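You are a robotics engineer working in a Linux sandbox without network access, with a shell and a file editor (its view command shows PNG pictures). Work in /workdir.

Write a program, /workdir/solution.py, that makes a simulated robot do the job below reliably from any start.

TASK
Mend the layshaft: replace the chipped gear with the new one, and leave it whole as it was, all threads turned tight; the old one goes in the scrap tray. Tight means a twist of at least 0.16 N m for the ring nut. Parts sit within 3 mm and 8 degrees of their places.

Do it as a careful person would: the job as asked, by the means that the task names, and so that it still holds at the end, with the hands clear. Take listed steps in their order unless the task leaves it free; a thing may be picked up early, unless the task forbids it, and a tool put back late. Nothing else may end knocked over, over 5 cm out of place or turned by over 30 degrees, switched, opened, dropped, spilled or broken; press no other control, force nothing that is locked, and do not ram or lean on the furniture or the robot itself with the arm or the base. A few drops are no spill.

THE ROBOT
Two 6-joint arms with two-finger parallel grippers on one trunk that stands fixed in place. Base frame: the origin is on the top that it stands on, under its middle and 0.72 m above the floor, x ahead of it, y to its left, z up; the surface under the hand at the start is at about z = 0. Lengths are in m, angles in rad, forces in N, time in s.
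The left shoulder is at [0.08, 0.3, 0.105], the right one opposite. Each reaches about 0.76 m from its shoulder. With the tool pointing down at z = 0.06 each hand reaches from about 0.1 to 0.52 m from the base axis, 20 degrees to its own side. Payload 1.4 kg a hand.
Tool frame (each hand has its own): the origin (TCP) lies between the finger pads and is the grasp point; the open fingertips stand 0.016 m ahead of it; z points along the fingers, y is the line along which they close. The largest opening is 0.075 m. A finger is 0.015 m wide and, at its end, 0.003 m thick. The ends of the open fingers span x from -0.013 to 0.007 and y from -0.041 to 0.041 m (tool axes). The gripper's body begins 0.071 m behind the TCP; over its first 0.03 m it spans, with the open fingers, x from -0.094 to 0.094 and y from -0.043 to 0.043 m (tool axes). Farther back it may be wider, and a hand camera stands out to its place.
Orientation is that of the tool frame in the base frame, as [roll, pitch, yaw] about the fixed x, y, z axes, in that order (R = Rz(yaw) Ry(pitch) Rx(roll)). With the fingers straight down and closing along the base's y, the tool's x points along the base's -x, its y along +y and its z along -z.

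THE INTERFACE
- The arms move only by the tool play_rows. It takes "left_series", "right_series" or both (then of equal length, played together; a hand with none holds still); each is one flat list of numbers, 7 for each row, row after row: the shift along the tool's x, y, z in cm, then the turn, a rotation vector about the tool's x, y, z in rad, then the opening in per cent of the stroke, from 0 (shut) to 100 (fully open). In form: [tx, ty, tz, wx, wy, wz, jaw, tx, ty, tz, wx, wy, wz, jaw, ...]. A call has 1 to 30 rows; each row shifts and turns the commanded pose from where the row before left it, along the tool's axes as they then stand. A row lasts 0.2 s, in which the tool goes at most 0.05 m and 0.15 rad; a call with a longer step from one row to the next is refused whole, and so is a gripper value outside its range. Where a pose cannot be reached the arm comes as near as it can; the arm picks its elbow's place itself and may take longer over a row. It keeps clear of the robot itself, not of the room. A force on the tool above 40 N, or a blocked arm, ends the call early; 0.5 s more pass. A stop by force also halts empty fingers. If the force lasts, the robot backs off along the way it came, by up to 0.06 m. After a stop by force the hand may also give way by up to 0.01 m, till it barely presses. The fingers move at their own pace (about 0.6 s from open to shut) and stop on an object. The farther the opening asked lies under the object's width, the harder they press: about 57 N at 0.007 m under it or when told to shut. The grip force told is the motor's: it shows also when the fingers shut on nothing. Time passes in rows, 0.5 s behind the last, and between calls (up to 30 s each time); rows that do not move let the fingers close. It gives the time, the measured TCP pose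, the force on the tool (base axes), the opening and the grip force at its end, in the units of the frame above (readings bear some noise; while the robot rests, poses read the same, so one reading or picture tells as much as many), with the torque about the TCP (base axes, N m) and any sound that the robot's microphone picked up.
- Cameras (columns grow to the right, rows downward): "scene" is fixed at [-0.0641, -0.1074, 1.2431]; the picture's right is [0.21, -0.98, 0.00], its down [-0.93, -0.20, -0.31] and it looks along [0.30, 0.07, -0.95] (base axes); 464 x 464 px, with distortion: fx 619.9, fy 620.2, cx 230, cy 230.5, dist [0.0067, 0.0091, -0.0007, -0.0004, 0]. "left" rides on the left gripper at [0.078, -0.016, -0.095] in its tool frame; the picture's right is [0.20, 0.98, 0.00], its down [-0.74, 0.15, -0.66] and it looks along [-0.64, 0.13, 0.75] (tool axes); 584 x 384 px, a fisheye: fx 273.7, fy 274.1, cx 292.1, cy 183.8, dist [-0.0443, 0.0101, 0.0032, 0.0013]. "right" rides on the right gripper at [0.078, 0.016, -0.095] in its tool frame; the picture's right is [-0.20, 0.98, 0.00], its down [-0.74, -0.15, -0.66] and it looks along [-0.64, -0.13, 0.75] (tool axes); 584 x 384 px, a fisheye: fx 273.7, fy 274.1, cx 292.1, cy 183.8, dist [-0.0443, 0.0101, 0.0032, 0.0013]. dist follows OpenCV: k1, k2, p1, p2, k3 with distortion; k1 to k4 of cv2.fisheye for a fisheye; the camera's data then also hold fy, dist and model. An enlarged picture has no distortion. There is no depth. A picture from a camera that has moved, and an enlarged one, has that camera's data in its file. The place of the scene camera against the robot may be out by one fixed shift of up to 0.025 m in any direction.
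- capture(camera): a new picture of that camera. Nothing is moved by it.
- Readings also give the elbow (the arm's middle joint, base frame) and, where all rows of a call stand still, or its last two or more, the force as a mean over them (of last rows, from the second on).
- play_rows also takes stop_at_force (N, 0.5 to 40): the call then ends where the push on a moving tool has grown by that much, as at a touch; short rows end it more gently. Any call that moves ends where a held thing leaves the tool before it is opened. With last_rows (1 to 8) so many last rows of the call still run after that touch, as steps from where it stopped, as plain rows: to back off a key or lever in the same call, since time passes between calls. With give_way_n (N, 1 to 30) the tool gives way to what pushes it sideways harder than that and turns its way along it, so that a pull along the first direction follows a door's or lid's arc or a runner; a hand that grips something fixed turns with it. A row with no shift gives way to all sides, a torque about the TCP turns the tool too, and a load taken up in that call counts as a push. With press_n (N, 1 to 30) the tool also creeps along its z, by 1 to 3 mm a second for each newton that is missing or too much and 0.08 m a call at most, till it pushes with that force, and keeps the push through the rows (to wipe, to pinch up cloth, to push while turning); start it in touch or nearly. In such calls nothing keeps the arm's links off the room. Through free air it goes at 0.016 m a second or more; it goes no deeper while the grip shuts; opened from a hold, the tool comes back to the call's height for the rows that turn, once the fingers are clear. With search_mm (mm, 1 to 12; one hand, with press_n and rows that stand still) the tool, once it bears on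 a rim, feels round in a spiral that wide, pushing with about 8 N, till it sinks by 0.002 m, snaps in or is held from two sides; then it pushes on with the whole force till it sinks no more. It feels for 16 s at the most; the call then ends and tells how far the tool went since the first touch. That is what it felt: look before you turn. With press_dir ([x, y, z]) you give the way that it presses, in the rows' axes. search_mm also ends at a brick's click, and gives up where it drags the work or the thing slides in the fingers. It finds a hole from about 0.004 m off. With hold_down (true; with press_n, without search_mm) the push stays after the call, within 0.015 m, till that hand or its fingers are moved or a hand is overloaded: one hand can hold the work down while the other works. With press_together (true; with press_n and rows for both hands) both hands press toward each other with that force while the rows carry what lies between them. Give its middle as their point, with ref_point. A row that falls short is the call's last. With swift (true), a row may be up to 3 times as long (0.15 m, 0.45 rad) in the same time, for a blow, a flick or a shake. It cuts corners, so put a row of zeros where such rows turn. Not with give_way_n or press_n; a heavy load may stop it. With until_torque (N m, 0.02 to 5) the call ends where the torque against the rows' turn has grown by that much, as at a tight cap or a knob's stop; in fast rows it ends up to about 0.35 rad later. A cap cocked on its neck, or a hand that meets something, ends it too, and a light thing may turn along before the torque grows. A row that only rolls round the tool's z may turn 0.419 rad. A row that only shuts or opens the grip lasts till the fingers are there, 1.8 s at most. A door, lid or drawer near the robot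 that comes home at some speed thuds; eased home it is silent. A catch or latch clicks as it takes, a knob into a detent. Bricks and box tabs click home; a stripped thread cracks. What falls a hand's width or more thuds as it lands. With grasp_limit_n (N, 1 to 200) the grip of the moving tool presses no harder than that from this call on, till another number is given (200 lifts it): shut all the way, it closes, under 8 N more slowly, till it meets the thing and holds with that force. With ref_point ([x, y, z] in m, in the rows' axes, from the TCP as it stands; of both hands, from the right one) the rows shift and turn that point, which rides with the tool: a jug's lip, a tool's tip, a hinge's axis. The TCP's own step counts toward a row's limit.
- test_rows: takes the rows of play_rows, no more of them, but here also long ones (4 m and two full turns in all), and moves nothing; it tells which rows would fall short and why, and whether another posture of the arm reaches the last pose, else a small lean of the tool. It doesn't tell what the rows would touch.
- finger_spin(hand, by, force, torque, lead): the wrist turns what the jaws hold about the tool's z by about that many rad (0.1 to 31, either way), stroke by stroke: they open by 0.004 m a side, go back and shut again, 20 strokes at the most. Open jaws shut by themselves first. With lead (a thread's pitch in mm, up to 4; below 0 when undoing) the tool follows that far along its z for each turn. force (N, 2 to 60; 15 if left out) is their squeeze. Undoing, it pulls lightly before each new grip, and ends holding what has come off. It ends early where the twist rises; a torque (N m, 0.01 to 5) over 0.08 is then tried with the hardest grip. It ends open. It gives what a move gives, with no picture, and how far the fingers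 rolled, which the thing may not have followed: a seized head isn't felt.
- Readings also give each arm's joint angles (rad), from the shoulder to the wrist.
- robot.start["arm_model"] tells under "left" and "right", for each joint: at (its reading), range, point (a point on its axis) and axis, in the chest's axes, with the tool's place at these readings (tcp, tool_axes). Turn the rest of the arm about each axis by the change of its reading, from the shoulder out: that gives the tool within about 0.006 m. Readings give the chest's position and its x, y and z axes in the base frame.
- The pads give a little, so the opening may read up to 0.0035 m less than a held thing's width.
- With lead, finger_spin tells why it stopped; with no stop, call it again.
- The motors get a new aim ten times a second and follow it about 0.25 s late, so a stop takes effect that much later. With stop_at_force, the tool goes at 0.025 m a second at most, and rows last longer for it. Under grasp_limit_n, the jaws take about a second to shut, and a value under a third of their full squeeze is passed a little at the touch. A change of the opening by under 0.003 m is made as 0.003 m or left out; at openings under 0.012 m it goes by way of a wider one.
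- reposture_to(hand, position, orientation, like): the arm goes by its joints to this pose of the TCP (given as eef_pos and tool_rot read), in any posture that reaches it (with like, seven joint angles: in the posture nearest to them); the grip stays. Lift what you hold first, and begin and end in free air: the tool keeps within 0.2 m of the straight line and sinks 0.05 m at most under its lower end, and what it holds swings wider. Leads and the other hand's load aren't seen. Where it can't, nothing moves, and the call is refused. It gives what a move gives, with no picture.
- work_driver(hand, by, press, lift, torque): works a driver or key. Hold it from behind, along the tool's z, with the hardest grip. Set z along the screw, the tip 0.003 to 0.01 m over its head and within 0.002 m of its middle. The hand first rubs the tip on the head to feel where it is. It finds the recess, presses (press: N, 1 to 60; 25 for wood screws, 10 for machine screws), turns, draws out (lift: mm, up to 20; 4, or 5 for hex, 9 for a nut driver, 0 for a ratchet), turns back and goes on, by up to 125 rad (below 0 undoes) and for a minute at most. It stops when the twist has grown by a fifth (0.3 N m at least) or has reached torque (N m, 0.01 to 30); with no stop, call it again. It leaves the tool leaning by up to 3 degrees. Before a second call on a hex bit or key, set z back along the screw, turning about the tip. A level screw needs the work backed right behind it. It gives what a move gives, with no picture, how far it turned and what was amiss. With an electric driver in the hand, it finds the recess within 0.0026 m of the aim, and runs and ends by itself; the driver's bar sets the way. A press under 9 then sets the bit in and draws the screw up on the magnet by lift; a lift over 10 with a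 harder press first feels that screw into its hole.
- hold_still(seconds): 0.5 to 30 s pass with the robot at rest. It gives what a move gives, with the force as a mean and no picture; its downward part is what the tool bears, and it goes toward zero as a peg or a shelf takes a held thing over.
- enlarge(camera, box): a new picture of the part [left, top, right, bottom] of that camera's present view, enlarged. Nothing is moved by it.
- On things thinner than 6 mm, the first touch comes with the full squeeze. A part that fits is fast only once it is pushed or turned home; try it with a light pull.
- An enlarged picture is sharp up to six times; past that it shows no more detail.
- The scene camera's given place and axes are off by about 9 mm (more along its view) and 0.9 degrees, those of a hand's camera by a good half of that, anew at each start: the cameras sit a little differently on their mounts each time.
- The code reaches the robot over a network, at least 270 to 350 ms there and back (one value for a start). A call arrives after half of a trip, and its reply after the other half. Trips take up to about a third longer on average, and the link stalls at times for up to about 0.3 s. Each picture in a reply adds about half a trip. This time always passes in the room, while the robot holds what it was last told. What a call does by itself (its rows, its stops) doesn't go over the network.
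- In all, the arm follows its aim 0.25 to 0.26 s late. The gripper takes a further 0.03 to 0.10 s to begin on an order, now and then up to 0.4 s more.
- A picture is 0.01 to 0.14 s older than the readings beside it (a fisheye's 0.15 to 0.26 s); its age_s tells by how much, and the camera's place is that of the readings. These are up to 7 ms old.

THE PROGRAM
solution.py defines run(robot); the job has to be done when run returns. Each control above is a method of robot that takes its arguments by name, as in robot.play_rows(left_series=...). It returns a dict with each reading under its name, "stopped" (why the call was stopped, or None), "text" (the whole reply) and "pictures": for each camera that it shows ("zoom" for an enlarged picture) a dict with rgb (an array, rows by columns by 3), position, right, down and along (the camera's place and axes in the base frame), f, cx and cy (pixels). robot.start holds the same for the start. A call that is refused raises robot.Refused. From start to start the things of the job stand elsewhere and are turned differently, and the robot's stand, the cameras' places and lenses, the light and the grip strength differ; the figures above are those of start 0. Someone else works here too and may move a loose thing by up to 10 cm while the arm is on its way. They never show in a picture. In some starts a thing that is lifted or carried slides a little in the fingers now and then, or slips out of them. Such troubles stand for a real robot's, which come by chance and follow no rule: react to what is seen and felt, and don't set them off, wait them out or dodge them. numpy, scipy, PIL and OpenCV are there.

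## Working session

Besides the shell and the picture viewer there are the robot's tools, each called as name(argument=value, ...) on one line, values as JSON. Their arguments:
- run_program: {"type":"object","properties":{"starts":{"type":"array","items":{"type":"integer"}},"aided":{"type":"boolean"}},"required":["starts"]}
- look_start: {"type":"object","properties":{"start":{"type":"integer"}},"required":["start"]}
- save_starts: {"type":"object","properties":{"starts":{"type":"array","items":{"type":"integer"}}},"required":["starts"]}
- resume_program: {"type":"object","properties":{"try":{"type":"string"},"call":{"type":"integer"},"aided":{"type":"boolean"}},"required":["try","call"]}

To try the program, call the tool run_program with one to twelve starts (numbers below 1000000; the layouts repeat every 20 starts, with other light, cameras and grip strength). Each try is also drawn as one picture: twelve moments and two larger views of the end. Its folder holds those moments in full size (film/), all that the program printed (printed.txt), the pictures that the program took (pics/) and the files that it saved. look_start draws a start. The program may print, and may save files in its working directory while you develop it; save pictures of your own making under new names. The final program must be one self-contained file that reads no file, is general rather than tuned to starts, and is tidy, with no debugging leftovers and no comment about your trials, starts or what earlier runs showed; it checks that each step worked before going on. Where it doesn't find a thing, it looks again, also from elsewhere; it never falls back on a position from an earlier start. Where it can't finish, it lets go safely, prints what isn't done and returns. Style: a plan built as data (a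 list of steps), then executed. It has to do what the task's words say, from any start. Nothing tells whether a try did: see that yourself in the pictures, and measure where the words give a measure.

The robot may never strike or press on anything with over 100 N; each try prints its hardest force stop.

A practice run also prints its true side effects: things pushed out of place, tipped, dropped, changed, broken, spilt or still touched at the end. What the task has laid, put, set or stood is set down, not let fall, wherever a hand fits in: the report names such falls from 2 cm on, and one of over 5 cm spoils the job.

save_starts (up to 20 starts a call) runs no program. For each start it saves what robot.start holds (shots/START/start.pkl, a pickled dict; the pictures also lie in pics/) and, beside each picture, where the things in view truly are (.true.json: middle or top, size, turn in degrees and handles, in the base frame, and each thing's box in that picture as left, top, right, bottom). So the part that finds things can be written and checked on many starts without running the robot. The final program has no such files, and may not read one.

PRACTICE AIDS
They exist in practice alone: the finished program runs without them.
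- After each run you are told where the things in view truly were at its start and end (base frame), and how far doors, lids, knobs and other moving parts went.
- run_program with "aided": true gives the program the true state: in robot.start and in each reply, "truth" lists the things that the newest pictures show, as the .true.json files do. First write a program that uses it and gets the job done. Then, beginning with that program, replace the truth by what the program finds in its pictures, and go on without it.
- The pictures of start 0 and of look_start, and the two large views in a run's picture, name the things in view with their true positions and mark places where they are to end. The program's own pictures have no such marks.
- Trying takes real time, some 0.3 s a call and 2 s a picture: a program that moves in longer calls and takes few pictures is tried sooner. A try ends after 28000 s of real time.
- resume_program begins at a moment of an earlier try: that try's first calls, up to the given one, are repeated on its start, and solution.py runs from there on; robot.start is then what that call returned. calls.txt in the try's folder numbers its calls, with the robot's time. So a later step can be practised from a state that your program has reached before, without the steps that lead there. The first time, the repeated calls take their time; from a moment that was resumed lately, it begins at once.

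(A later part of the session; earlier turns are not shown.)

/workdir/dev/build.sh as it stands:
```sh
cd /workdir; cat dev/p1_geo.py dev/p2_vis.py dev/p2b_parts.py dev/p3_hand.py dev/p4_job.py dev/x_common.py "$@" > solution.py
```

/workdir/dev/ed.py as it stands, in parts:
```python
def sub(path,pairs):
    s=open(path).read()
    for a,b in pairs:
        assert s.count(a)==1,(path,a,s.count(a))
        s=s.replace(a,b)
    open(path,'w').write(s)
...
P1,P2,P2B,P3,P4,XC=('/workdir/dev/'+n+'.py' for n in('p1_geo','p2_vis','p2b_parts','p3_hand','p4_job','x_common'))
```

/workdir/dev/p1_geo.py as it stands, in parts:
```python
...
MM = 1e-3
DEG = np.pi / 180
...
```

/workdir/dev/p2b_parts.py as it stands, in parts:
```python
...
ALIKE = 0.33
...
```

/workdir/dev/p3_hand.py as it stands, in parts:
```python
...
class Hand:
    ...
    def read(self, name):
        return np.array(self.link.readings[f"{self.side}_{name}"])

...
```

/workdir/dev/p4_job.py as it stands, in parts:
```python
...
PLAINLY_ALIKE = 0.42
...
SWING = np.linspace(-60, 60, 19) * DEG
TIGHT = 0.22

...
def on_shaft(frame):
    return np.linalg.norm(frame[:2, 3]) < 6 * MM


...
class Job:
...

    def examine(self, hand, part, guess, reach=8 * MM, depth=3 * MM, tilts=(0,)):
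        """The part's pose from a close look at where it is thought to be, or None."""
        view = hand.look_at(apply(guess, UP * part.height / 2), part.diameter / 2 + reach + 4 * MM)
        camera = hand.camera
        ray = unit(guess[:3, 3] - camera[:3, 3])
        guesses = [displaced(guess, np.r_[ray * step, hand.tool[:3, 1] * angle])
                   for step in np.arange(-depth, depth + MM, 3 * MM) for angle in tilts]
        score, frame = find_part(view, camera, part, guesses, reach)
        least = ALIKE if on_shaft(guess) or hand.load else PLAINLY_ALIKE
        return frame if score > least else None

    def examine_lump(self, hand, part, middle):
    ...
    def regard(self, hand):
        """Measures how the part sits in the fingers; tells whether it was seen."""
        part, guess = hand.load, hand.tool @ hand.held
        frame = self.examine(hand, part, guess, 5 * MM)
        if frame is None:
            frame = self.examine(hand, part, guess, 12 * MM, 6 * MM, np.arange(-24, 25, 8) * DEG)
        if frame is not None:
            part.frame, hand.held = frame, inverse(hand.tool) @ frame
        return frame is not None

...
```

```bash
cd /workdir; cat dev/p2_vis.py
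```

```text
# ---------------------------------------------------------------- pictures

class View:
    """A picture with its lens."""

    def __init__(self, picture):
        self.image = np.asarray(picture["rgb"], np.float32)
        self.focal = np.array([picture["f"], picture.get("fy", picture["f"])])
        self.centre = np.array([picture["cx"], picture["cy"]])
        self.fisheye = picture["dist"] if picture.get("model") == "fisheye" else None
        axes = np.c_[picture["right"], picture["down"], picture["along"]]
        self.told = pose(picture["position"], Rotation.from_matrix(axes).as_matrix())

    def project(self, points):
        """Pixels of points given in the camera's frame."""
        flat, depth = points[..., :2], points[..., 2:]
        if self.fisheye is None:
            return flat / np.maximum(depth, 1e-4) * self.focal + self.centre
        radius = np.linalg.norm(flat, axis=-1, keepdims=True) + 1e-12
        angle = np.arctan2(radius, depth)
        bent = angle * np.polyval(np.r_[self.fisheye[::-1], 1], angle ** 2)
        return flat / radius * bent * self.focal + self.centre

    def pixels(self, millimetres, ray):
        """How many whole pixels these lengths cover at the end of the ray."""
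        return np.ceil(np.multiply(millimetres, MM) * self.focal[0] / np.linalg.norm(ray))

    def sample(self, pixels, image=None):
        """Colours at these pixels; NaN outside the picture."""
        image = self.image if image is None else image
        grid = pixels.reshape(-1, pixels.shape[-2], 2).astype(np.float32)
        colours = cv2.remap(image, grid, None, cv2.INTER_LINEAR, borderValue=(np.nan,) * 4)
        return colours.reshape(pixels.shape[:-1] + image.shape[2:])

    def outline(self, frame, points, tangents):
        """Pixels of edge points and the edges' normals in the picture."""
        pixels = self.project(apply(frame, points))
        along = unit(self.project(apply(frame, points + 1e-4 * tangents)) - pixels)
        return pixels, np.stack([-along[..., 1], along[..., 0]], -1)

    def from_above(self, camera, middle, half, cell, blur=0.5):
        """The picture laid on the level plane through middle, and that plane's points."""
        steps = np.arange(-half, half + cell / 2, cell)
        grid = np.stack(np.meshgrid(steps, steps, [0.0], indexing="ij"), -1)[:, :, 0] + middle
        return self.sample(self.project(apply(inverse(camera), grid)),
                           cv2.GaussianBlur(self.image, (0, 0), blur)), grid


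def greenness(colours):
    return (colours[..., 1] - colours[..., 0]) / (colours[..., 1] + colours[..., 0] + 12)


def darkness(colours):
    return -np.log(colours.mean(-1) + 12)


def trace(view, frame, points, tangents, reach, measure):
    """Looks across each model edge, reach pixels either way, for the steepest change.

    measure turns the colours along those lines into the steepness that counts. Gives the
    model points, the pixels found, the normals and the steepness there.
    """
    pixels, normals = view.outline(frame, points, tangents)
    steps = np.arange(-reach - 4, reach + 4.1, 0.5)
    lines = pixels[:, None] + steps[:, None] * normals[:, None]
    along = normals[:, None, ::-1] * [1, -1]
    steep = np.nan_to_num(measure(sum(view.sample(lines + k * along) for k in (-1, 0, 1)) / 3))
    best = steep[:, 8:-8].argmax(1) + 8
    before, peak, after = (steep[np.arange(len(best)), best + k] for k in (-1, 0, 1))
    fine = np.clip((before - after) / np.minimum(before - 2 * peak + after, -1e-9) / 2, -1, 1)
    found = pixels + (steps[best] + fine / 2)[:, None] * normals
    return points, found, normals, np.where((peak >= before) & (peak >= after), peak, 0)


def fall(values):
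    return -2 * gaussian_filter1d(values, 2.0, axis=1, order=1)


def darkening(lines):
    return fall(darkness(lines))


def leaving_green(lines):
    level = np.nan_to_num(lines[..., 1] + lines[..., 0]).mean(1, keepdims=True)
    green_before = np.roll(gaussian_filter1d(greenness(lines), 2.0, axis=1), 6, axis=1) > 0.04
    return fall((lines[..., 1] - lines[..., 0]) / (level + 12)) * green_before


def clear(edges, least):
    return tuple(column[edges[3] > least] for column in edges)


def misfit(view, frame, edges):
    points, found, normals, _ = edges
    return ((view.project(apply(frame, points)) - found) * normals).sum(1)


def robust(residuals, size, slack):
    """Minimises residuals(x) -> (measured, prior); far-off measurements count little."""
    def weighed(x):
        measured, prior = residuals(x)
        return np.r_[np.sign(measured) * np.sqrt(np.log1p((measured / slack) ** 2)), prior]
    return least_squares(weighed, np.zeros(size), x_scale=0.01, max_nfev=15).x


def polyline(corners, spacing):
    points, tangents = [], []
    for start, end in zip(corners[:-1], corners[1:]):
        count = max(1, round(np.linalg.norm(end - start) / spacing))
        points.append(start + np.outer((np.arange(count) + 0.5) / count, end - start))
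        tangents.append(np.tile(unit(end - start), (count, 1)))
    return np.vstack(points), np.vstack(tangents)


def circle(radius, height, count):
    angles = np.arange(count) * 2 * np.pi / count
    outward = np.c_[np.cos(angles), np.sin(angles), np.zeros(count)]
    return outward * radius + UP * height, np.cross(UP, outward)


# ---------------------------------------------------------------- the plate and the fingers

BOARD_TOP = 12 * MM
PLATE_HALF = np.array([60, 70]) * MM
PLATE_TOP = 28.5 * MM
PLATE_ROUND = 2 * MM
PLATE_POINTS = 70
SHAFT_TOP = 126 * MM
TIP_AHEAD = 16 * MM
FINGER_OUTLINE = np.array([[-13, 0, 5.5], [-4.5, 0, 16], [6, 0, 16], [6, 1.0, 16.2],
                           [6, 2.2, 16.7], [6, 3.1, 15.6], [6, 6.1, -1]]) * MM


def rectangle(half_sides, height, spacing):
    corners = np.array([[1, -1], [1, 1], [-1, 1], [-1, -1], [1, -1]]) * half_sides
    return polyline(np.c_[corners, np.full(5, height)], spacing)


def per_side(points, half_sides):
    """How many of these points lie on each side of a rectangle, fewest first."""
    return np.sort((np.c_[points[:, :2], -points[:, :2]] > np.tile(half_sides, 2) - 2.1 * MM).sum(0))


def plate_outline(eye, overlook):
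    """The plate's rounded top edges, less those whose side the eye sees by more than overlook."""
    points, tangents = rectangle(PLATE_HALF, PLATE_TOP, 2.5 * MM)
    outward = np.cross(tangents, UP)
    slant = np.arctan2(((points - eye) * outward).sum(1), eye[2] - PLATE_TOP)
    grazed = np.maximum(slant, 0)[:, None]
    points += PLATE_ROUND * ((np.cos(grazed) - 1) * outward + (np.sin(grazed) - 1) * UP)
    return points[slant > -overlook], tangents[slant > -overlook]


def fit_plate(view, camera, reaches, hints=lambda camera: [], overlook=6 * DEG):
    """Refines the camera's pose in the shaft's frame; gives how many edge points agree, and it.

    hints gives the misfits of a camera pose to whatever else is known.
    """
    start, change = camera, np.zeros(6)
    spread = np.r_[[20 * MM] * 3, [4 * DEG] * 3]
    for reach in view.pixels(reaches, camera[:3, 3] - UP * PLATE_TOP):
        outline = plate_outline(camera[:3, 3], overlook)
        edges = clear(trace(view, inverse(camera), *outline, reach, leaving_green), 0.025)
        if len(edges[0]) < 20:
            return 0, camera

        def residuals(x):
            moved = start @ twist(change + x)
            return misfit(view, inverse(moved), edges), np.r_[(change + x) / spread, hints(moved)]
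        change = change + robust(residuals, 6, reach / 8)
        camera = start @ twist(change)
    sides = per_side(edges[0][np.abs(misfit(view, inverse(camera), edges)) < 0.7], PLATE_HALF)
    return sides.sum() * (sides[1] >= 10), camera


def find_rectangle(view, camera, middle, half_sides, shade, yaws):
    """The pose and score of the level rectangle whose shade best exceeds that of its surround."""
    cell, border = 4 * MM, 20 * MM
    colours, grid = view.from_above(camera, middle, 0.32, cell)
    shades = np.nan_to_num(shade(colours))
    steps = np.arange(-30, 31) * cell
    offsets = np.stack(np.meshgrid(steps, steps, indexing="ij"), -1)
    best, found = -np.inf, None
    for yaw in yaws:
        beyond = (np.abs(offsets @ turn(UP * yaw)[:2, :2]) - half_sides).max(-1)
        inside, around = (beyond < 0) & (beyond > -1.5 * border), (beyond > 0) & (beyond < border)
        score = cv2.filter2D(shades, -1, inside / inside.sum() - around / around.sum(),
                             borderType=cv2.BORDER_CONSTANT)
        if score.max() > best:
            best = score.max()
            found = upright(grid[np.unravel_index(score.argmax(), score.shape)] * [1, 1, 0], yaw)
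    return found, best


def find_plate(view, camera, near):
    """The rough pose of the plate, or None."""
    plate, score = find_rectangle(view, camera, [*near[:2], PLATE_TOP], PLATE_HALF,
                                  lambda colours: np.clip(greenness(colours), -0.15, 0.15),
                                  np.arange(-44, 45, 4) * DEG)
    return plate if score > 0.06 else None


def locate_camera(view, camera):
    """The camera's pose in the shaft's frame from a picture of the plate, or None."""
    plate = find_plate(view, camera, (0, 0))
    guesses = [camera] if plate is None else [camera, inverse(plate) @ camera]
    fitted = [fit_plate(view, guess, reaches, overlook=20 * DEG)
              for guess, reaches in product(guesses, ((3, 3, 2, 1, 1), (12, 8, 4, 3, 2, 1)))]
    agreeing, camera = max(fitted, key=lambda item: item[0])
    return camera if agreeing >= PLATE_POINTS else None


def finger_outline(side, width):
    corners = (FINGER_OUTLINE + [0, width / 2, 0]) * [1, side, 1]
    return polyline(corners[::-side], 0.7 * MM)


def fit_mount(views, mount, width):
    """The camera's true pose on the gripper, from the open fingertips in like pictures."""
    view = views[0]
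    shade = darkness(cv2.GaussianBlur(np.max([v.image for v in views], 0), (0, 0), 1.2))
    slope = np.stack(np.gradient(shade)[::-1], -1)
    slope = (slope / (np.linalg.norm(slope, axis=-1, keepdims=True) + 0.03)).astype(np.float32)
    shifts = np.stack(np.meshgrid(*[np.arange(-60, 61)] * 2), -1).reshape(-1, 1, 2)
    outlines = [finger_outline(side, width) for side in (-1, 1)]
    tips, seen = [], []
    for points, tangents in outlines:
        pixels, normals = view.outline(inverse(mount), points, tangents)
        score = -np.nansum(view.sample(pixels + shifts, slope) * normals, (1, 2))
        tips.append(points.mean(0))
        seen.append(view.project(apply(inverse(mount), tips[-1])) + shifts[score.argmax(), 0])
    shift = least_squares(lambda x: (view.project(apply(
        inverse(shifted(mount, x)), tips)) - seen).ravel(), np.zeros(3), x_scale=MM).x
    mount = shifted(mount, shift)
    points, tangents = (np.vstack(column) for column in zip(*outlines))
    spread = np.r_[[5 * MM] * 3, [0.1 * DEG] * 3]
    for reach in (5, 3, 2):
        traced = [clear(trace(v, inverse(mount), points, tangents, reach, darkening), 0.06)
                  for v in views]
        edges = tuple(np.concatenate(column) for column in zip(*traced))
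        mount = displaced(mount, robust(lambda x: (
            misfit(view, inverse(displaced(mount, x)), edges), x / spread), 6, 0.7))
    agreeing = (np.abs(misfit(view, inverse(mount), edges)) < 1).sum()
    return mount, agreeing / (len(points) * len(views))
```

```bash
cd /workdir; cat dev/p2b_parts.py; cat dev/x_common.py; cat dev/ed.py
```

```text
# ---------------------------------------------------------------- the parts

ALIKE = 0.33
SEARCH_REACH = 0.2
CHAMFER = 0.83 * MM
SPLINE_YAW = 90 * DEG
SPLINE_PITCH = 60 * DEG
TOOTH = np.array([[-2.5, 1.8], [0.04, 1.56], [2.1, 0.72]]) * MM
SLOT = np.array([[8.52, 2.52], [10.57, 2.52]]) * MM
HUES = {"steel": (0, 0), "red": (0.5, 0.11), "bronze": (0.16, 0.54), "rust": (0.22, 0.16)}


def repeated(flank, count):
    """The closed outline of count like teeth, from the corners of one flank."""
    corners = np.c_[np.r_[flank * [1, -1], flank[::-1]], np.zeros(2 * len(flank))]
    return np.vstack([corners @ turn(UP * 2 * np.pi * k / count).T for k in range(count)]
                     + [corners[:1]])


def flat_loop(points, tangents):
    return points, tangents, np.tile(UP, (len(points), 2, 1))


def ring_loops(outer, inner, height):
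    """The circular edges of a chamfered ring, with the normals of the two faces at each."""
    low, high = CHAMFER, height - CHAMFER
    profile = [(outer - CHAMFER, 0), (outer, low), (outer, high), (outer - CHAMFER, height),
               (inner + CHAMFER, height), (inner, high), (inner, low), (inner + CHAMFER, 0)]
    for corner, (radius, z) in enumerate(profile):
        points, tangents = circle(radius, z, int(8 * radius / MM))
        slopes = (corner + np.array([[-2], [-1]])) * 45 * DEG
        yield points, tangents, np.cos(slopes) * np.cross(tangents, UP)[:, None] + np.sin(slopes) * UP


class Part:
    """A ring or gear. Its frame lies in the middle of its foot, with x along a spline slot."""

    def __init__(self, name, hue, seat, diameter, height, bore=0.0, teeth=0, seal=()):
        self.name, self.seat, self.diameter, self.height = name, seat, diameter, height
        self.hue, self.bore, self.teeth = hue, bore, teeth
        self.frame, self.last_seen, self.misses = upright(UP * seat, SPLINE_YAW), None, []
        if teeth:
            loops = [flat_loop(*polyline(corners + UP * height, 0.8 * MM)) for corners in (
                repeated(TOOTH + [teeth * MM, 0], teeth), repeated(SLOT, 6))]
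        else:
            loops = [*ring_loops(diameter / 2, bore / 2, height),
                     *(flat_loop(*circle(edge / 2, height - CHAMFER, 100)) for edge in seal)]
        self.points, self.tangents, self.faces = (np.vstack(column) for column in zip(*loops))

    def lose(self, frame):
        self.frame, self.last_seen = None, frame

    def edges(self, eye):
        """Its edge points and their tangents in sight of an eye given in its own frame."""
        if eye[2] < 0:
            points, tangents = self.edges(eye * [1, 1, -1] + UP * self.height)
            return points * [1, 1, -1] + UP * self.height, tangents
        rays = unit(eye - self.points)
        facing = np.sort((self.faces * rays[:, None]).sum(-1))
        rise = self.height - CHAMFER - self.points[:, 2:]
        at_top = np.linalg.norm((self.points + rays * rise / rays[:, 2:].clip(0.01))[:, :2], axis=1)
        in_bore = np.linalg.norm(self.points[:, :2], axis=1) < self.bore / 2 + 2 * CHAMFER
        hidden = in_bore & (rise[:, 0] > CHAMFER) & (at_top > self.bore / 2)
        keep = (facing[:, 1] > 0) & (np.abs(facing[:, 0] - 0.15) > 0.15) & ~hidden
        return self.points[keep], self.tangents[keep]


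def edge_field(image, blur):
    """How clearly and which way an edge runs at each pixel, as a doubled angle."""
    shades = cv2.GaussianBlur(np.log(image + 12), (0, 0), blur)
    slope = np.gradient(shades, axis=1) + 1j * np.gradient(shades, axis=0)
    power = (np.abs(slope) ** 2).sum(-1)
    field = np.nan_to_num((slope ** 2).sum(-1)) / (
        np.nan_to_num(power) + 6 * np.median(np.r_[power[np.isfinite(power)], 0]) + 1e-6)
    return np.dstack([field.real, field.imag]).astype(np.float32)


def weights(directions):
    """Weights for the edge field along an outline; edges that all run one way sum to nothing."""
    doubled = np.c_[directions[:, 0] ** 2 - directions[:, 1] ** 2, 2 * directions.prod(1)]
    doubled -= doubled.sum(0) / max(len(doubled), 1)
    return doubled / max((doubled ** 2).sum(), 1)


def contrast(lines):
    slopes = gaussian_filter1d(lines, 2.0, axis=1, order=1) / (lines.mean(1, keepdims=True) + 12)
    return 2 * np.linalg.norm(slopes, axis=-1)


def likeness(view, field, frame, part):
    """How well the picture's edges follow those of the part at this pose in the camera's frame."""
    pixels, normals = view.outline(frame, *part.edges(inverse(frame)[:3, 3]))
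    return np.nansum(view.sample(pixels[None], field)[0] * weights(normals))


def match_poses(view, camera, part, poses, reach, cell):
    """Slides each pose of a part over the picture, level and within reach.

    Gives the scores by pose and shift, the tooth phase that each score is for, and the shifts.
    """
    eye, middle = camera[:3, 3], apply(poses[0], UP * part.height)
    half = int((part.diameter / 2 + part.height) / cell)
    pixel = np.linalg.norm(eye - middle) / view.focal[0]
    colours, grid = view.from_above(camera, middle, reach + half * cell, cell, 0.4 * cell / pixel)
    field, inner = edge_field(colours, 0.9), np.s_[half:-half, half:-half]
    phases = np.arange(0, 2 * np.pi / part.teeth, 3 * cell / part.diameter) if part.teeth else [0]

    def cast(points):
        return (points + (eye - points) * (middle - points)[:, 2:] / (eye - points)[:, 2:] - middle)[:, :2]

    def score(frame):
        points, tangents = part.edges(apply(inverse(frame), eye))
        if reach == SEARCH_REACH:
            top = points[:, 2] > part.height / 2
            points, tangents = points[top], tangents[top]
        flat, ahead = (cast(apply(frame, points + step * tangents)) for step in (0, 1e-4))
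        cells = np.clip(np.round(flat / cell).astype(int), -half, half)
        kernel = np.zeros((2 * half + 1, 2 * half + 1, 2), np.float32)
        np.add.at(kernel, tuple(cells.T + half), weights(unit(ahead - flat)) * [1, -1])
        return sum(cv2.filter2D(field[..., k], -1, kernel[..., k]) for k in (0, 1))[inner]

    scores = np.array([[score(frame @ upright(0, phase)) for phase in phases] for frame in poses])
    return scores.max(1), np.take(phases, scores.argmax(1)), grid[inner] - middle


def peaks(scores, spacing):
    """The indices of the local maxima, the highest first."""
    found = np.argwhere(scores == cv2.dilate(scores, np.ones((int(spacing),) * 2)))
    return sorted(map(tuple, found), key=lambda index: -scores[index])


def spot_flat(view, camera, part, near):
    """Poses on the bench at which the part seems to lie flat, the likeliest first."""
    found = []
    for z in (0, BOARD_TOP, PLATE_TOP):
        frame = pose([*near[:2], z])
        (scores,), _, shifts = match_poses(view, camera, part, [frame], SEARCH_REACH, MM)
        found += [(scores[index], shifted(frame, shifts[index]))
                  for index in peaks(scores, part.diameter / MM)[:12]]
    return [frame for score, frame in sorted(found, key=lambda item: -item[0]) if score > 0.15]


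def spot_lumps(view, camera, part, near):
    """Points at which edges of all directions crowd within the part's size, the likeliest first."""
    cell = 1.5 * MM
    colours, grid = view.from_above(camera, [*near[:2], PLATE_TOP], SEARCH_REACH, cell)
    field, size = edge_field(colours, 0.9), part.diameter / cell
    strength, direction = (cv2.GaussianBlur(values, (0, 0), 0.3 * size)
                           for values in (np.linalg.norm(field, axis=-1), field))
    crowding = strength - np.linalg.norm(direction, axis=-1)
    return [grid[index] for index in peaks(crowding, size) if crowding[index] > 0.2]


def attitudes(part, middle, eye):
    """The poses of a part round this middle in which the eye sees one of its faces."""
    poses = [upright(middle, yaw) @ twist([0, 0, 0, slant, 0, 0]) @ pose(-UP * part.height / 2)
             for slant in np.arange(0, 91, 15) * DEG
             for yaw in np.linspace(0, 2 * np.pi, 1 + int(24 * np.sin(slant)), endpoint=False)]
    return [frame for frame in poses if abs(frame[:3, 2] @ unit(eye - middle)) > 0.38]


def fit_part(view, field, frame, part):
    """Refines a part's pose in the camera's frame; gives its likeness there and the pose."""
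    if part.teeth:
        frame = max((frame @ upright(0, 2 * np.pi * k / part.teeth) for k in range(part.teeth // 2)),
                    key=lambda turned: likeness(view, field, turned, part))
    start, change = frame, np.zeros(6)
    spread = np.r_[[3 * MM] * 3, 3 * DEG, 3 * DEG, (3 if part.teeth else 0.01) * DEG]
    for reach in view.pixels((0.65, 0.45, 0.3, 0.25, 0.25), frame[:3, 3]):
        edges = clear(trace(view, frame, *part.edges(inverse(frame)[:3, 3]), reach, contrast), 0.01)
        if len(edges[0]) < 30:
            return 0.0, frame
        change = change + robust(lambda x: (
            misfit(view, start @ twist(change + x), edges), (change + x) / spread), 6, reach / 3)
        frame = start @ twist(change)
    return likeness(view, field, frame, part), frame


def has_hue(view, frame, part):
    """Tells whether the face of a part at this pose in the camera's frame has its colour."""
    face = circle(0.37 * part.diameter, part.height * (inverse(frame)[2, 3] > 0), 40)[0]
    colours = np.nan_to_num(view.sample(view.project(apply(frame, face))[None])[0]) + 4
    hue = np.median((colours[:, :2] - colours[:, 1:]) / (colours[:, :2] + colours[:, 1:]), 0)
    distances = {name: np.linalg.norm(hue - typical) for name, typical in HUES.items()}
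    return distances[part.hue] < min(distances.values()) + 0.12


def find_part(view, camera, part, guesses, reach, cell=0.3 * MM):
    """The part's likeness and pose near the best of these guesses."""
    scores, phases, shifts = match_poses(view, camera, part, guesses, reach, cell)
    field = edge_field(view.image, view.pixels(0.22, guesses[0][:3, 3] - camera[:3, 3]))
    fitted = []
    for k in np.argsort(-scores.max((1, 2)))[:3]:
        index = np.unravel_index(scores[k].argmax(), scores[k].shape)
        frame = shifted(guesses[k], shifts[index]) @ upright(0, phases[k][index])
        fitted.append(fit_part(view, field, inverse(camera) @ frame, part))
    score, frame = max(fitted, key=lambda item: item[0])
    return score * has_hue(view, frame, part), camera @ frame


def anchor_camera(view, camera, nut):
    """Sharpens a camera pose by where the seated nut shows; None if the two do not agree."""
    score, frame = find_part(view, camera, nut, [nut.frame], 12 * MM)
    top = apply(inverse(camera) @ frame, UP * nut.height)

    def hints(moved):
        gap = apply(inverse(moved) @ nut.frame, UP * nut.height) - top
        return np.r_[np.cross(gap, unit(top)) / (0.05 * MM), gap @ unit(top) / (0.5 * MM)]
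    agreeing, camera = fit_plate(view, camera, (8, 5, 3, 2, 1, 1), hints)
    return camera if score > ALIKE and agreeing >= PLATE_POINTS else None


def layshaft_parts():
    return {part.name: part for part in (
        Part("ring nut", "steel", 114 * MM, 28 * MM, 11 * MM, bore=12.5 * MM),
        Part("bearing", "red", 102 * MM, 35 * MM, 11 * MM, bore=15 * MM, seal=(20.85 * MM, 29 * MM)),
        Part("small gear", "steel", 90 * MM, 43 * MM, 12 * MM, teeth=20),
        Part("spacer", "bronze", 80 * MM, 30 * MM, 10 * MM, bore=20.65 * MM),
        Part("chipped gear", "rust", 68 * MM, 51 * MM, 12 * MM, teeth=24),
        Part("new gear", "steel", 68 * MM, 51 * MM, 12 * MM, teeth=24))}


# ---------------------------------------------------------------- the scrap tray

TRAY_HALF = np.array([63, 53]) * MM
TRAY_TAPER = 3.5 * MM
TRAY_RIM = 40 * MM
TRAY_FLOOR = 16 * MM


def redness(colours):
    return (colours[..., 0] - colours[..., 1]) / (colours[..., 0] + colours[..., 1] + 12)


def leaving_red(lines):
    red_ahead = np.maximum.accumulate(redness(lines)[:, ::-1], axis=1)[:, ::-1]
    return fall(red_ahead) * (np.roll(red_ahead, 6, axis=1) > 0.28)


def tray_outline(eye):
    """The straight stretches of the tray's outline as seen from an eye in its own frame."""
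    rim, tangents = rectangle(TRAY_HALF, TRAY_RIM, 3 * MM)
    outward = np.cross(tangents, UP)
    foot = rim - outward * TRAY_TAPER - UP * (TRAY_RIM - BOARD_TOP)
    wall_in_sight = (np.cross(tangents, rim - foot) * (eye - rim)).sum(1, keepdims=True) > 0
    keep = (TRAY_HALF - np.abs(rim[:, :2])).max(1) > 12 * MM
    return np.where(wall_in_sight, foot, rim)[keep], tangents[keep]


def fit_tray(view, camera, tray):
    """Refines the tray's pose; gives how many edge points bear it out, and the pose."""
    for reach in view.pixels((16, 10, 5, 4), camera[:3, 3] - tray[:3, 3]):
        frame = inverse(camera) @ tray
        edges = clear(trace(view, frame, *tray_outline(inverse(frame)[:3, 3]), reach,
                            leaving_red), 0.04)
        if len(edges[0]) < 30:
            return 0, tray
        x = robust(lambda x: (misfit(view, frame @ upright([x[0], x[1], 0], x[2]), edges),
                              x / [20 * MM, 20 * MM, 10 * DEG]), 3, reach / 2)
        tray = tray @ upright([x[0], x[1], 0], x[2])
    agreeing = np.abs(misfit(view, inverse(camera) @ tray, edges)) < reach * 0.7
    sides = per_side(edges[0][agreeing], TRAY_HALF - TRAY_TAPER)
    return sides.sum() * (sides[1] >= 10), tray


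def find_tray(view, camera, near):
    """The tray's pose in the shaft's frame, or None."""
    rough, score = find_rectangle(view, camera, [*near[:2], (BOARD_TOP + TRAY_RIM) / 2], TRAY_HALF,
                                  lambda colours: np.clip(redness(colours) - 0.3, 0, 0.15),
                                  np.arange(0, 180, 6) * DEG)
    agreeing, tray = max((fit_tray(view, camera, rough @ upright(0, yaw)) for yaw in (0, 90 * DEG)),
                         key=lambda fitted: fitted[0])
    close = np.linalg.norm((tray - camera)[:2, 3]) < 0.3
    return tray if close and score > 0.04 and agreeing >= 65 else None


import pickle, os, sys, traceback, builtins, time
DBG=[]
def dprint(*a): DBG.append(' '.join(str(x) for x in a))
np.set_printoptions(precision=2,suppress=True,linewidth=200)
K=np.array([1e3,1e3,1e3,1/DEG,1/DEG,1/DEG])
LOG=[];NCALL=[0]
def rec(tag,hand,view,**kw):
    LOG.append(dict(tag=tag,call=NCALL[0],side=hand.side,q=hand.joints,width=hand.width,cam=hand.camera,mount=hand.mount,rgb=view.image.astype(np.uint8),focal=view.focal,centre=view.centre,fisheye=view.fisheye,truth=hand.link.readings.get('truth'),**kw))
def say(tag,hand,st=None):
    T=hand.tool
    dprint('  ',NCALL[0],tag,hand.side[0],'p',(T@pose(UP*TIP_AHEAD))[:3,3]*1e3,'yaw %.0f ln %.0f'%(heading(T)/DEG,180-tilt(T)/DEG),'q4 %.2f'%hand.joints[3],'lag',difference(hand.tool_at(hand.aim),T)*K,'F',hand.read('force'),'Mz',hand.read('wrist_torque')[2],'w %.1f'%(hand.width*1e3),hand.read('grasp_force'),('foot '+str((T@hand.held)[:3,3]*1e3)) if hand.load and hand.held is not None and on_shaft(T@hand.held) else '',(st or '')[:40],hand.link.readings.get('sound') or '')
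_call=Link.call
def call(self,control,**a):
    NCALL[0]+=1;return _call(self,control,**a)
Link.call=call
_play=Hand.play
def play(self,path,**o):
    st='EXC'
    try:
        st=_play(self,path,**o);return st
    finally:
        f=sys._getframe(1);names=[]
        while f and len(names)<3: names.append(f.f_code.co_name);f=f.f_back
        say('/'.join(n for n in names[::-1] if n!='move'),self,st or (self.link.readings.get('stopped') if st=='EXC' else None))
Hand.play=play
_look=Hand.look
def look(self,box=None):
    v=_look(self,box);f=sys._getframe(1)
    if f.f_code.co_name=='look_at': f=f.f_back
    rec(f.f_code.co_name,self,v,part=getattr(f.f_locals.get('part'),'name',None),guess=f.f_locals.get('guess'));return v
Hand.look=look
_ps=per_side;SIDES=[None]
def per_side(p,h):
    SIDES[0]=_ps(p,h);return SIDES[0]
_lc=locate_camera
def locate_camera(view,camera):
    c=_lc(view,camera);dprint('    #%d plate'%(len(LOG)-1),SIDES[0],'FAILED' if c is None else difference(c,camera)*K);LOG[-1]['fit']=c;return c
_fm=fit_mount
def fit_mount(v,m,w):
    m2,ok=_fm(v,m,w);dprint('    mount',difference(m2,m)*K,'%.2f'%ok);return m2,ok
_cal=Hand.calibrate
def calibrate(self,s):
    r=_cal(self,s);dprint('    calib %.2f'%r,self.offsets/DEG,self.tip*1e3,self.base[:3,3]*1e3);return r
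Hand.calibrate=calibrate
_find=find_part
def find_part(view,camera,part,guesses,*a):
    s,W=_find(view,camera,part,guesses,*a);d=LOG[-1];f=inverse(camera)@W;d['found']=(s,f)
    T=d['truth'] or [];sh=[t for t in T if t['name']=='splined shaft'];nm={'bearing':'shaft bearing','spacer':'bronze spacer'}.get(part.name,part.name)
    if sh: ORIGIN[:]=sh[0]['centre'][:2]
    tr=[(np.r_[np.array(t['centre'][:2])-ORIGIN,t['centre'][2]-part.height/2]*1e3,t['yaw'],t['tilt']) for t in T if t['name']==nm and t['centre'][2]!=.063]
    dprint('    #%d %s %.2f'%(len(LOG)-1,part.name,s),W[:3,3]*1e3,'tilt',W[:2,2]/DEG,'yaw %.1f'%(heading(W)/DEG),'in tool',(d['mount']@f)[:3,3]*1e3,'true',*(tr[0] if tr else ()));return s,W
ORIGIN=np.zeros(2)
_ft=find_tray
def find_tray(v,c,n):
    t=_ft(v,c,n);dprint('    #%d tray'%(len(LOG)-1),None if t is None else (t[:2,3]*1e3,round(heading(t)/DEG)),'true',[((np.array(q['centre'][:2])-ORIGIN)*1e3,q['yaw']) for q in LOG[-1]['truth'] or [] if q['name']=='scrap tray' and 'centre' in q]);return t
STATES={}
def snapshot(job):
    links=[h.link for h in job.hands.values()]
    for h in job.hands.values(): h.link=None
    def plain(o): return o
    d=dict(last={n:p.last_seen for n,p in job.parts.items()},hands={s:{**{k:v for k,v in h.__dict__.items() if k not in('chain','lens','load')},'chain':h.chain.__dict__,'lens':h.lens.__dict__,'load':h.load and h.load.name} for s,h in job.hands.items()},parts={n:p.frame for n,p in job.parts.items()},rest={k:v for k,v in job.__dict__.items() if k not in('hands','parts','busy')},busy=job.busy and job.busy.side)
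    STATES[NCALL[0]]=pickle.dumps(d)
    for h,l in zip(job.hands.values(),links): h.link=l
def dump():
    open('debug.txt','w').write('\n'.join(DBG)+'\n')
    pickle.dump(LOG,open('log.pkl','wb'));pickle.dump(STATES,open('state.pkl','wb'))
def restore(robot,run,call):
    d=pickle.loads(pickle.load(open(f'/workdir/runs/{run}/state.pkl','rb'))[call]);NCALL[0]=call
    job=Job.__new__(Job);link=Link(robot);job.parts=layshaft_parts();job.hands={}
    for n,f in d['parts'].items(): job.parts[n].frame=f;job.parts[n].last_seen=d['last'][n]
    for s,v in d['hands'].items():
        h=Hand.__new__(Hand);h.__dict__.update(v);h.link=link;h.load=job.parts.get(v['load'])
        h.chain=Chain.__new__(Chain);h.chain.__dict__.update(v['chain']);h.lens=View.__new__(View);h.lens.__dict__.update(v['lens']);job.hands[s]=h
    job.__dict__.update(d['rest']);job.busy=job.hands.get(d['busy']);return job
JOB=[None]
def attempt(action,*arguments):
    job=getattr(action,'__self__',None) or arguments[0]
    snapshot(job);dprint('STEP',NCALL[0],action.__name__,*arguments[1:],'cpu %.0f'%time.process_time(),'t',job.hands['left'].link.readings['time'])
    try:
        action(*arguments)
    except (Trouble, ValueError, cv2.error) as trouble:
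        if not isinstance(trouble,Trouble): traceback.print_exc(file=sys.stdout)
        dprint('TROUBLE',NCALL[0],trouble);print(NCALL[0],action.__name__,*arguments[1:],':',trouble);return False
    return True
_run=run
def run(robot):
    try: _run(robot)
    finally: dprint('END',NCALL[0]);print('calls',NCALL[0],'pics',len(LOG),'cpu %.0f'%time.process_time());dump()
def resume(robot,name,call,first):
    job=restore(robot,name,call)
    global Job,PLAN
    PLAN=PLAN[first:];real=Job;Job=lambda r:job
    try: _run(robot)
    finally: Job=real;dprint('END',NCALL[0]);dump()
def sub(path,pairs):
    s=open(path).read()
    for a,b in pairs:
        assert s.count(a)==1,(path,a,s.count(a))
        s=s.replace(a,b)
    open(path,'w').write(s)
def between(path,a,b,new):
    s=open(path).read();i=s.index(a);j=s.index(b,i);open(path,'w').write(s[:i]+new+s[j:])
P1,P2,P2B,P3,P4,XC=('/workdir/dev/'+n+'.py' for n in('p1_geo','p2_vis','p2b_parts','p3_hand','p4_job','x_common'))
```

```bash
cd /workdir; python3 - <<'E'
exec(open('/workdir/dev/ed.py').read())
sub(P4,[
('''    def examine(self, hand, part, guess, reach=8 * MM, depth=3 * MM, tilts=(0,)):
        """The part's pose from a close look at where it is thought to be, or None."""
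''','''    def examine(self, hand, part, guess, reach=8 * MM, depth=3 * MM, tilts=(0,), least=PLAINLY_ALIKE):
        """The part's pose from a close look at where it is thought to be, or None."""
'''),
('''        least = ALIKE if on_shaft(guess) or hand.load else PLAINLY_ALIKE
        return frame if score > least else None
''','''        return frame if score > (ALIKE if on_shaft(guess) and not hand.load else least) else None
'''),
('''            frame = self.examine(hand, part, guess, 12 * MM, 6 * MM, np.arange(-24, 25, 8) * DEG)
''','''            frame = self.examine(hand, part, guess, 12 * MM, 12 * MM, np.arange(-24, 25, 12) * DEG, ALIKE)
'''),
('TIGHT = 0.22','TIGHT = 0.25'),
])
E
sh dev/build.sh; python3 -c "import solution"; cat dev/t32.py; python3 dev/t32.py 024 025 | cut -c1-220
```

```text
import sys,glob,re
import numpy as np
for f in sorted(sum((glob.glob(f'/workdir/runs/{a}_*/debug.txt') for a in sys.argv[1:]),[])):
    L=open(f).read().split('\n')
    mz=[(float(re.search(r'Mz (\S+)',l)[1]),'stopped' in l) for l in L if 'screw_on/stroke ' in l and re.search(r' w 2\d\.',l)]
    run=np.median([m for m,s in mz if not s] or [0])
    F=max(np.linalg.norm(np.array(re.search(r' F \[(.*?)\]',l)[1].split(),float)) for l in L if ' F [' in l)
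    sc={}
    for l in L:
        m=re.match(r'\s+#\d+ ([a-z ]+) (\d\.\d\d) \[(.*?)\].*true \[(.*?)\]',l)
        if m and np.linalg.norm(np.array(m[3].split(),float)-np.array(m[4].split(),float))<9: sc[m[1][:3]]=min(sc.get(m[1][:3],1),float(m[2]))
    snd=set(re.findall(r'thud|crack|click|scrap(?:e|ing)|knock',' '.join(l for l in L if ' F [' in l)))
    print(f.split('/')[-2],'Mz run %.2f last'%run,[m for m,s in mz[-2:]],'n',len(mz),'Fmax %.0f'%F,sc,'lookouts',sum('lookouts/travel' in l for l in L),'rock',sum(bool(re.search(r'/slide ',l)) for l in L),'platefail',sum('FAILED' in l for l in L),'traynone',sum('tray None' in l for l in L),snd or '')
024_start14 Mz run 0.07 last [-0.15, 0.55] n 20 Fmax 23 {'rin': 0.47, 'new': 0.64, 'bea': 0.6, 'sma': 0.6, 'spa': 0.54, 'chi': 0.51} lookouts 4 rock 0 platefail 0 traynone 0 
024_start25 Mz run 0.07 last [-0.16, 0.51] n 20 Fmax 16 {'rin': 0.46, 'new': 0.59, 'bea': 0.6, 'sma': 0.55, 'spa': 0.5, 'chi': 0.58} lookouts 4 rock 0 platefail 0 traynone 0 
024_start28 Mz run 0.07 last [-0.11, 0.45] n 20 Fmax 14 {'rin': 0.49, 'new': 0.68, 'bea': 0.63, 'sma': 0.62, 'spa': 0.57, 'chi': 0.54} lookouts 4 rock 0 platefail 0 traynone 0 
024_start33 Mz run 0.09 last [-0.25, 0.62] n 20 Fmax 21 {'rin': 0.47, 'new': 0.68, 'bea': 0.65, 'sma': 0.67, 'spa': 0.61, 'chi': 0.54} lookouts 4 rock 0 platefail 0 traynone 0 
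025_start24 Mz run 0.08 last [-0.19, 0.41] n 20 Fmax 19 {'rin': 0.49, 'new': 0.65, 'bea': 0.63, 'sma': 0.62, 'spa': 0.59, 'chi': 0.53} lookouts 4 rock 0 platefail 0 traynone 0 
025_start27 Mz run 0.08 last [-0.22, 0.47] n 21 Fmax 23 {'rin': 0.48, 'new': 0.7, 'bea': 0.64, 'sma': 0.68, 'spa': 0.57, 'chi': 0.49} lookouts 6 rock 0 platefail 0 traynone 0 
025_start30 Mz run 0.08 last [-0.22, 0.42] n 20 Fmax 17 {'rin': 0.48, 'new': 0.6, 'bea': 0.63, 'sma': 0.66, 'spa': 0.59, 'chi': 0.54} lookouts 4 rock 0 platefail 0 traynone 0 
025_start31 Mz run 0.08 last [-0.17, 0.31] n 21 Fmax 20 {'rin': 0.45, 'new': 0.61, 'bea': 0.61, 'sma': 0.68, 'spa': 0.49, 'chi': 0.51} lookouts 4 rock 0 platefail 0 traynone 0 
025_start40 Mz run 0.08 last [-0.21, 0.38] n 20 Fmax 21 {'rin': 0.47, 'new': 0.63, 'bea': 0.61, 'sma': 0.66, 'spa': 0.56, 'chi': 0.51} lookouts 6 rock 0 platefail 0 traynone 1 
025_start41 Mz run 0.08 last [-0.22, 0.4] n 21 Fmax 18 {'rin': 0.48, 'new': 0.67, 'bea': 0.63, 'sma': 0.65, 'spa': 0.52, 'chi': 0.57} lookouts 4 rock 0 platefail 0 traynone 0 
025_start43 Mz run 0.07 last [-0.21, 0.63] n 20 Fmax 20 {'rin': 0.5, 'new': 0.64, 'bea': 0.62, 'sma': 0.71, 'spa': 0.62, 'chi': 0.51} lookouts 5 rock 0 platefail 0 traynone 0 
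025_start45 Mz run 0.07 last [-0.13, 0.53] n 20 Fmax 20 {'rin': 0.33, 'new': 0.62, 'bea': 0.64, 'sma': 0.55, 'spa': 0.53, 'chi': 0.58} lookouts 4 rock 0 platefail 0 traynone 0 
025_start48 Mz run 0.07 last [-0.17, 0.34] n 22 Fmax 12 {'rin': 0.47, 'new': 0.7, 'bea': 0.62, 'sma': 0.59, 'spa': 0.6, 'chi': 0.54} lookouts 4 rock 0 platefail 0 traynone 0 
025_start53 Mz run 0.08 last [-0.22, 0.61] n 20 Fmax 19 {'rin': 0.52, 'new': 0.69, 'bea': 0.64, 'sma': 0.57, 'spa': 0.6, 'chi': 0.54} lookouts 4 rock 0 platefail 0 traynone 0 
025_start55 Mz run 0.11 last [-0.17, 0.4] n 21 Fmax 17 {'rin': 0.47, 'new': 0.68, 'bea': 0.68, 'sma': 0.63, 'spa': 0.58, 'chi': 0.57} lookouts 4 rock 0 platefail 0 traynone 0 
025_start59 Mz run 0.09 last [-0.16, 0.44] n 20 Fmax 18 {'rin': 0.49, 'new': 0.66, 'bea': 0.7, 'sma': 0.63, 'spa': 0.61, 'chi': 0.54} lookouts 4 rock 0 platefail 0 traynone 0 
```

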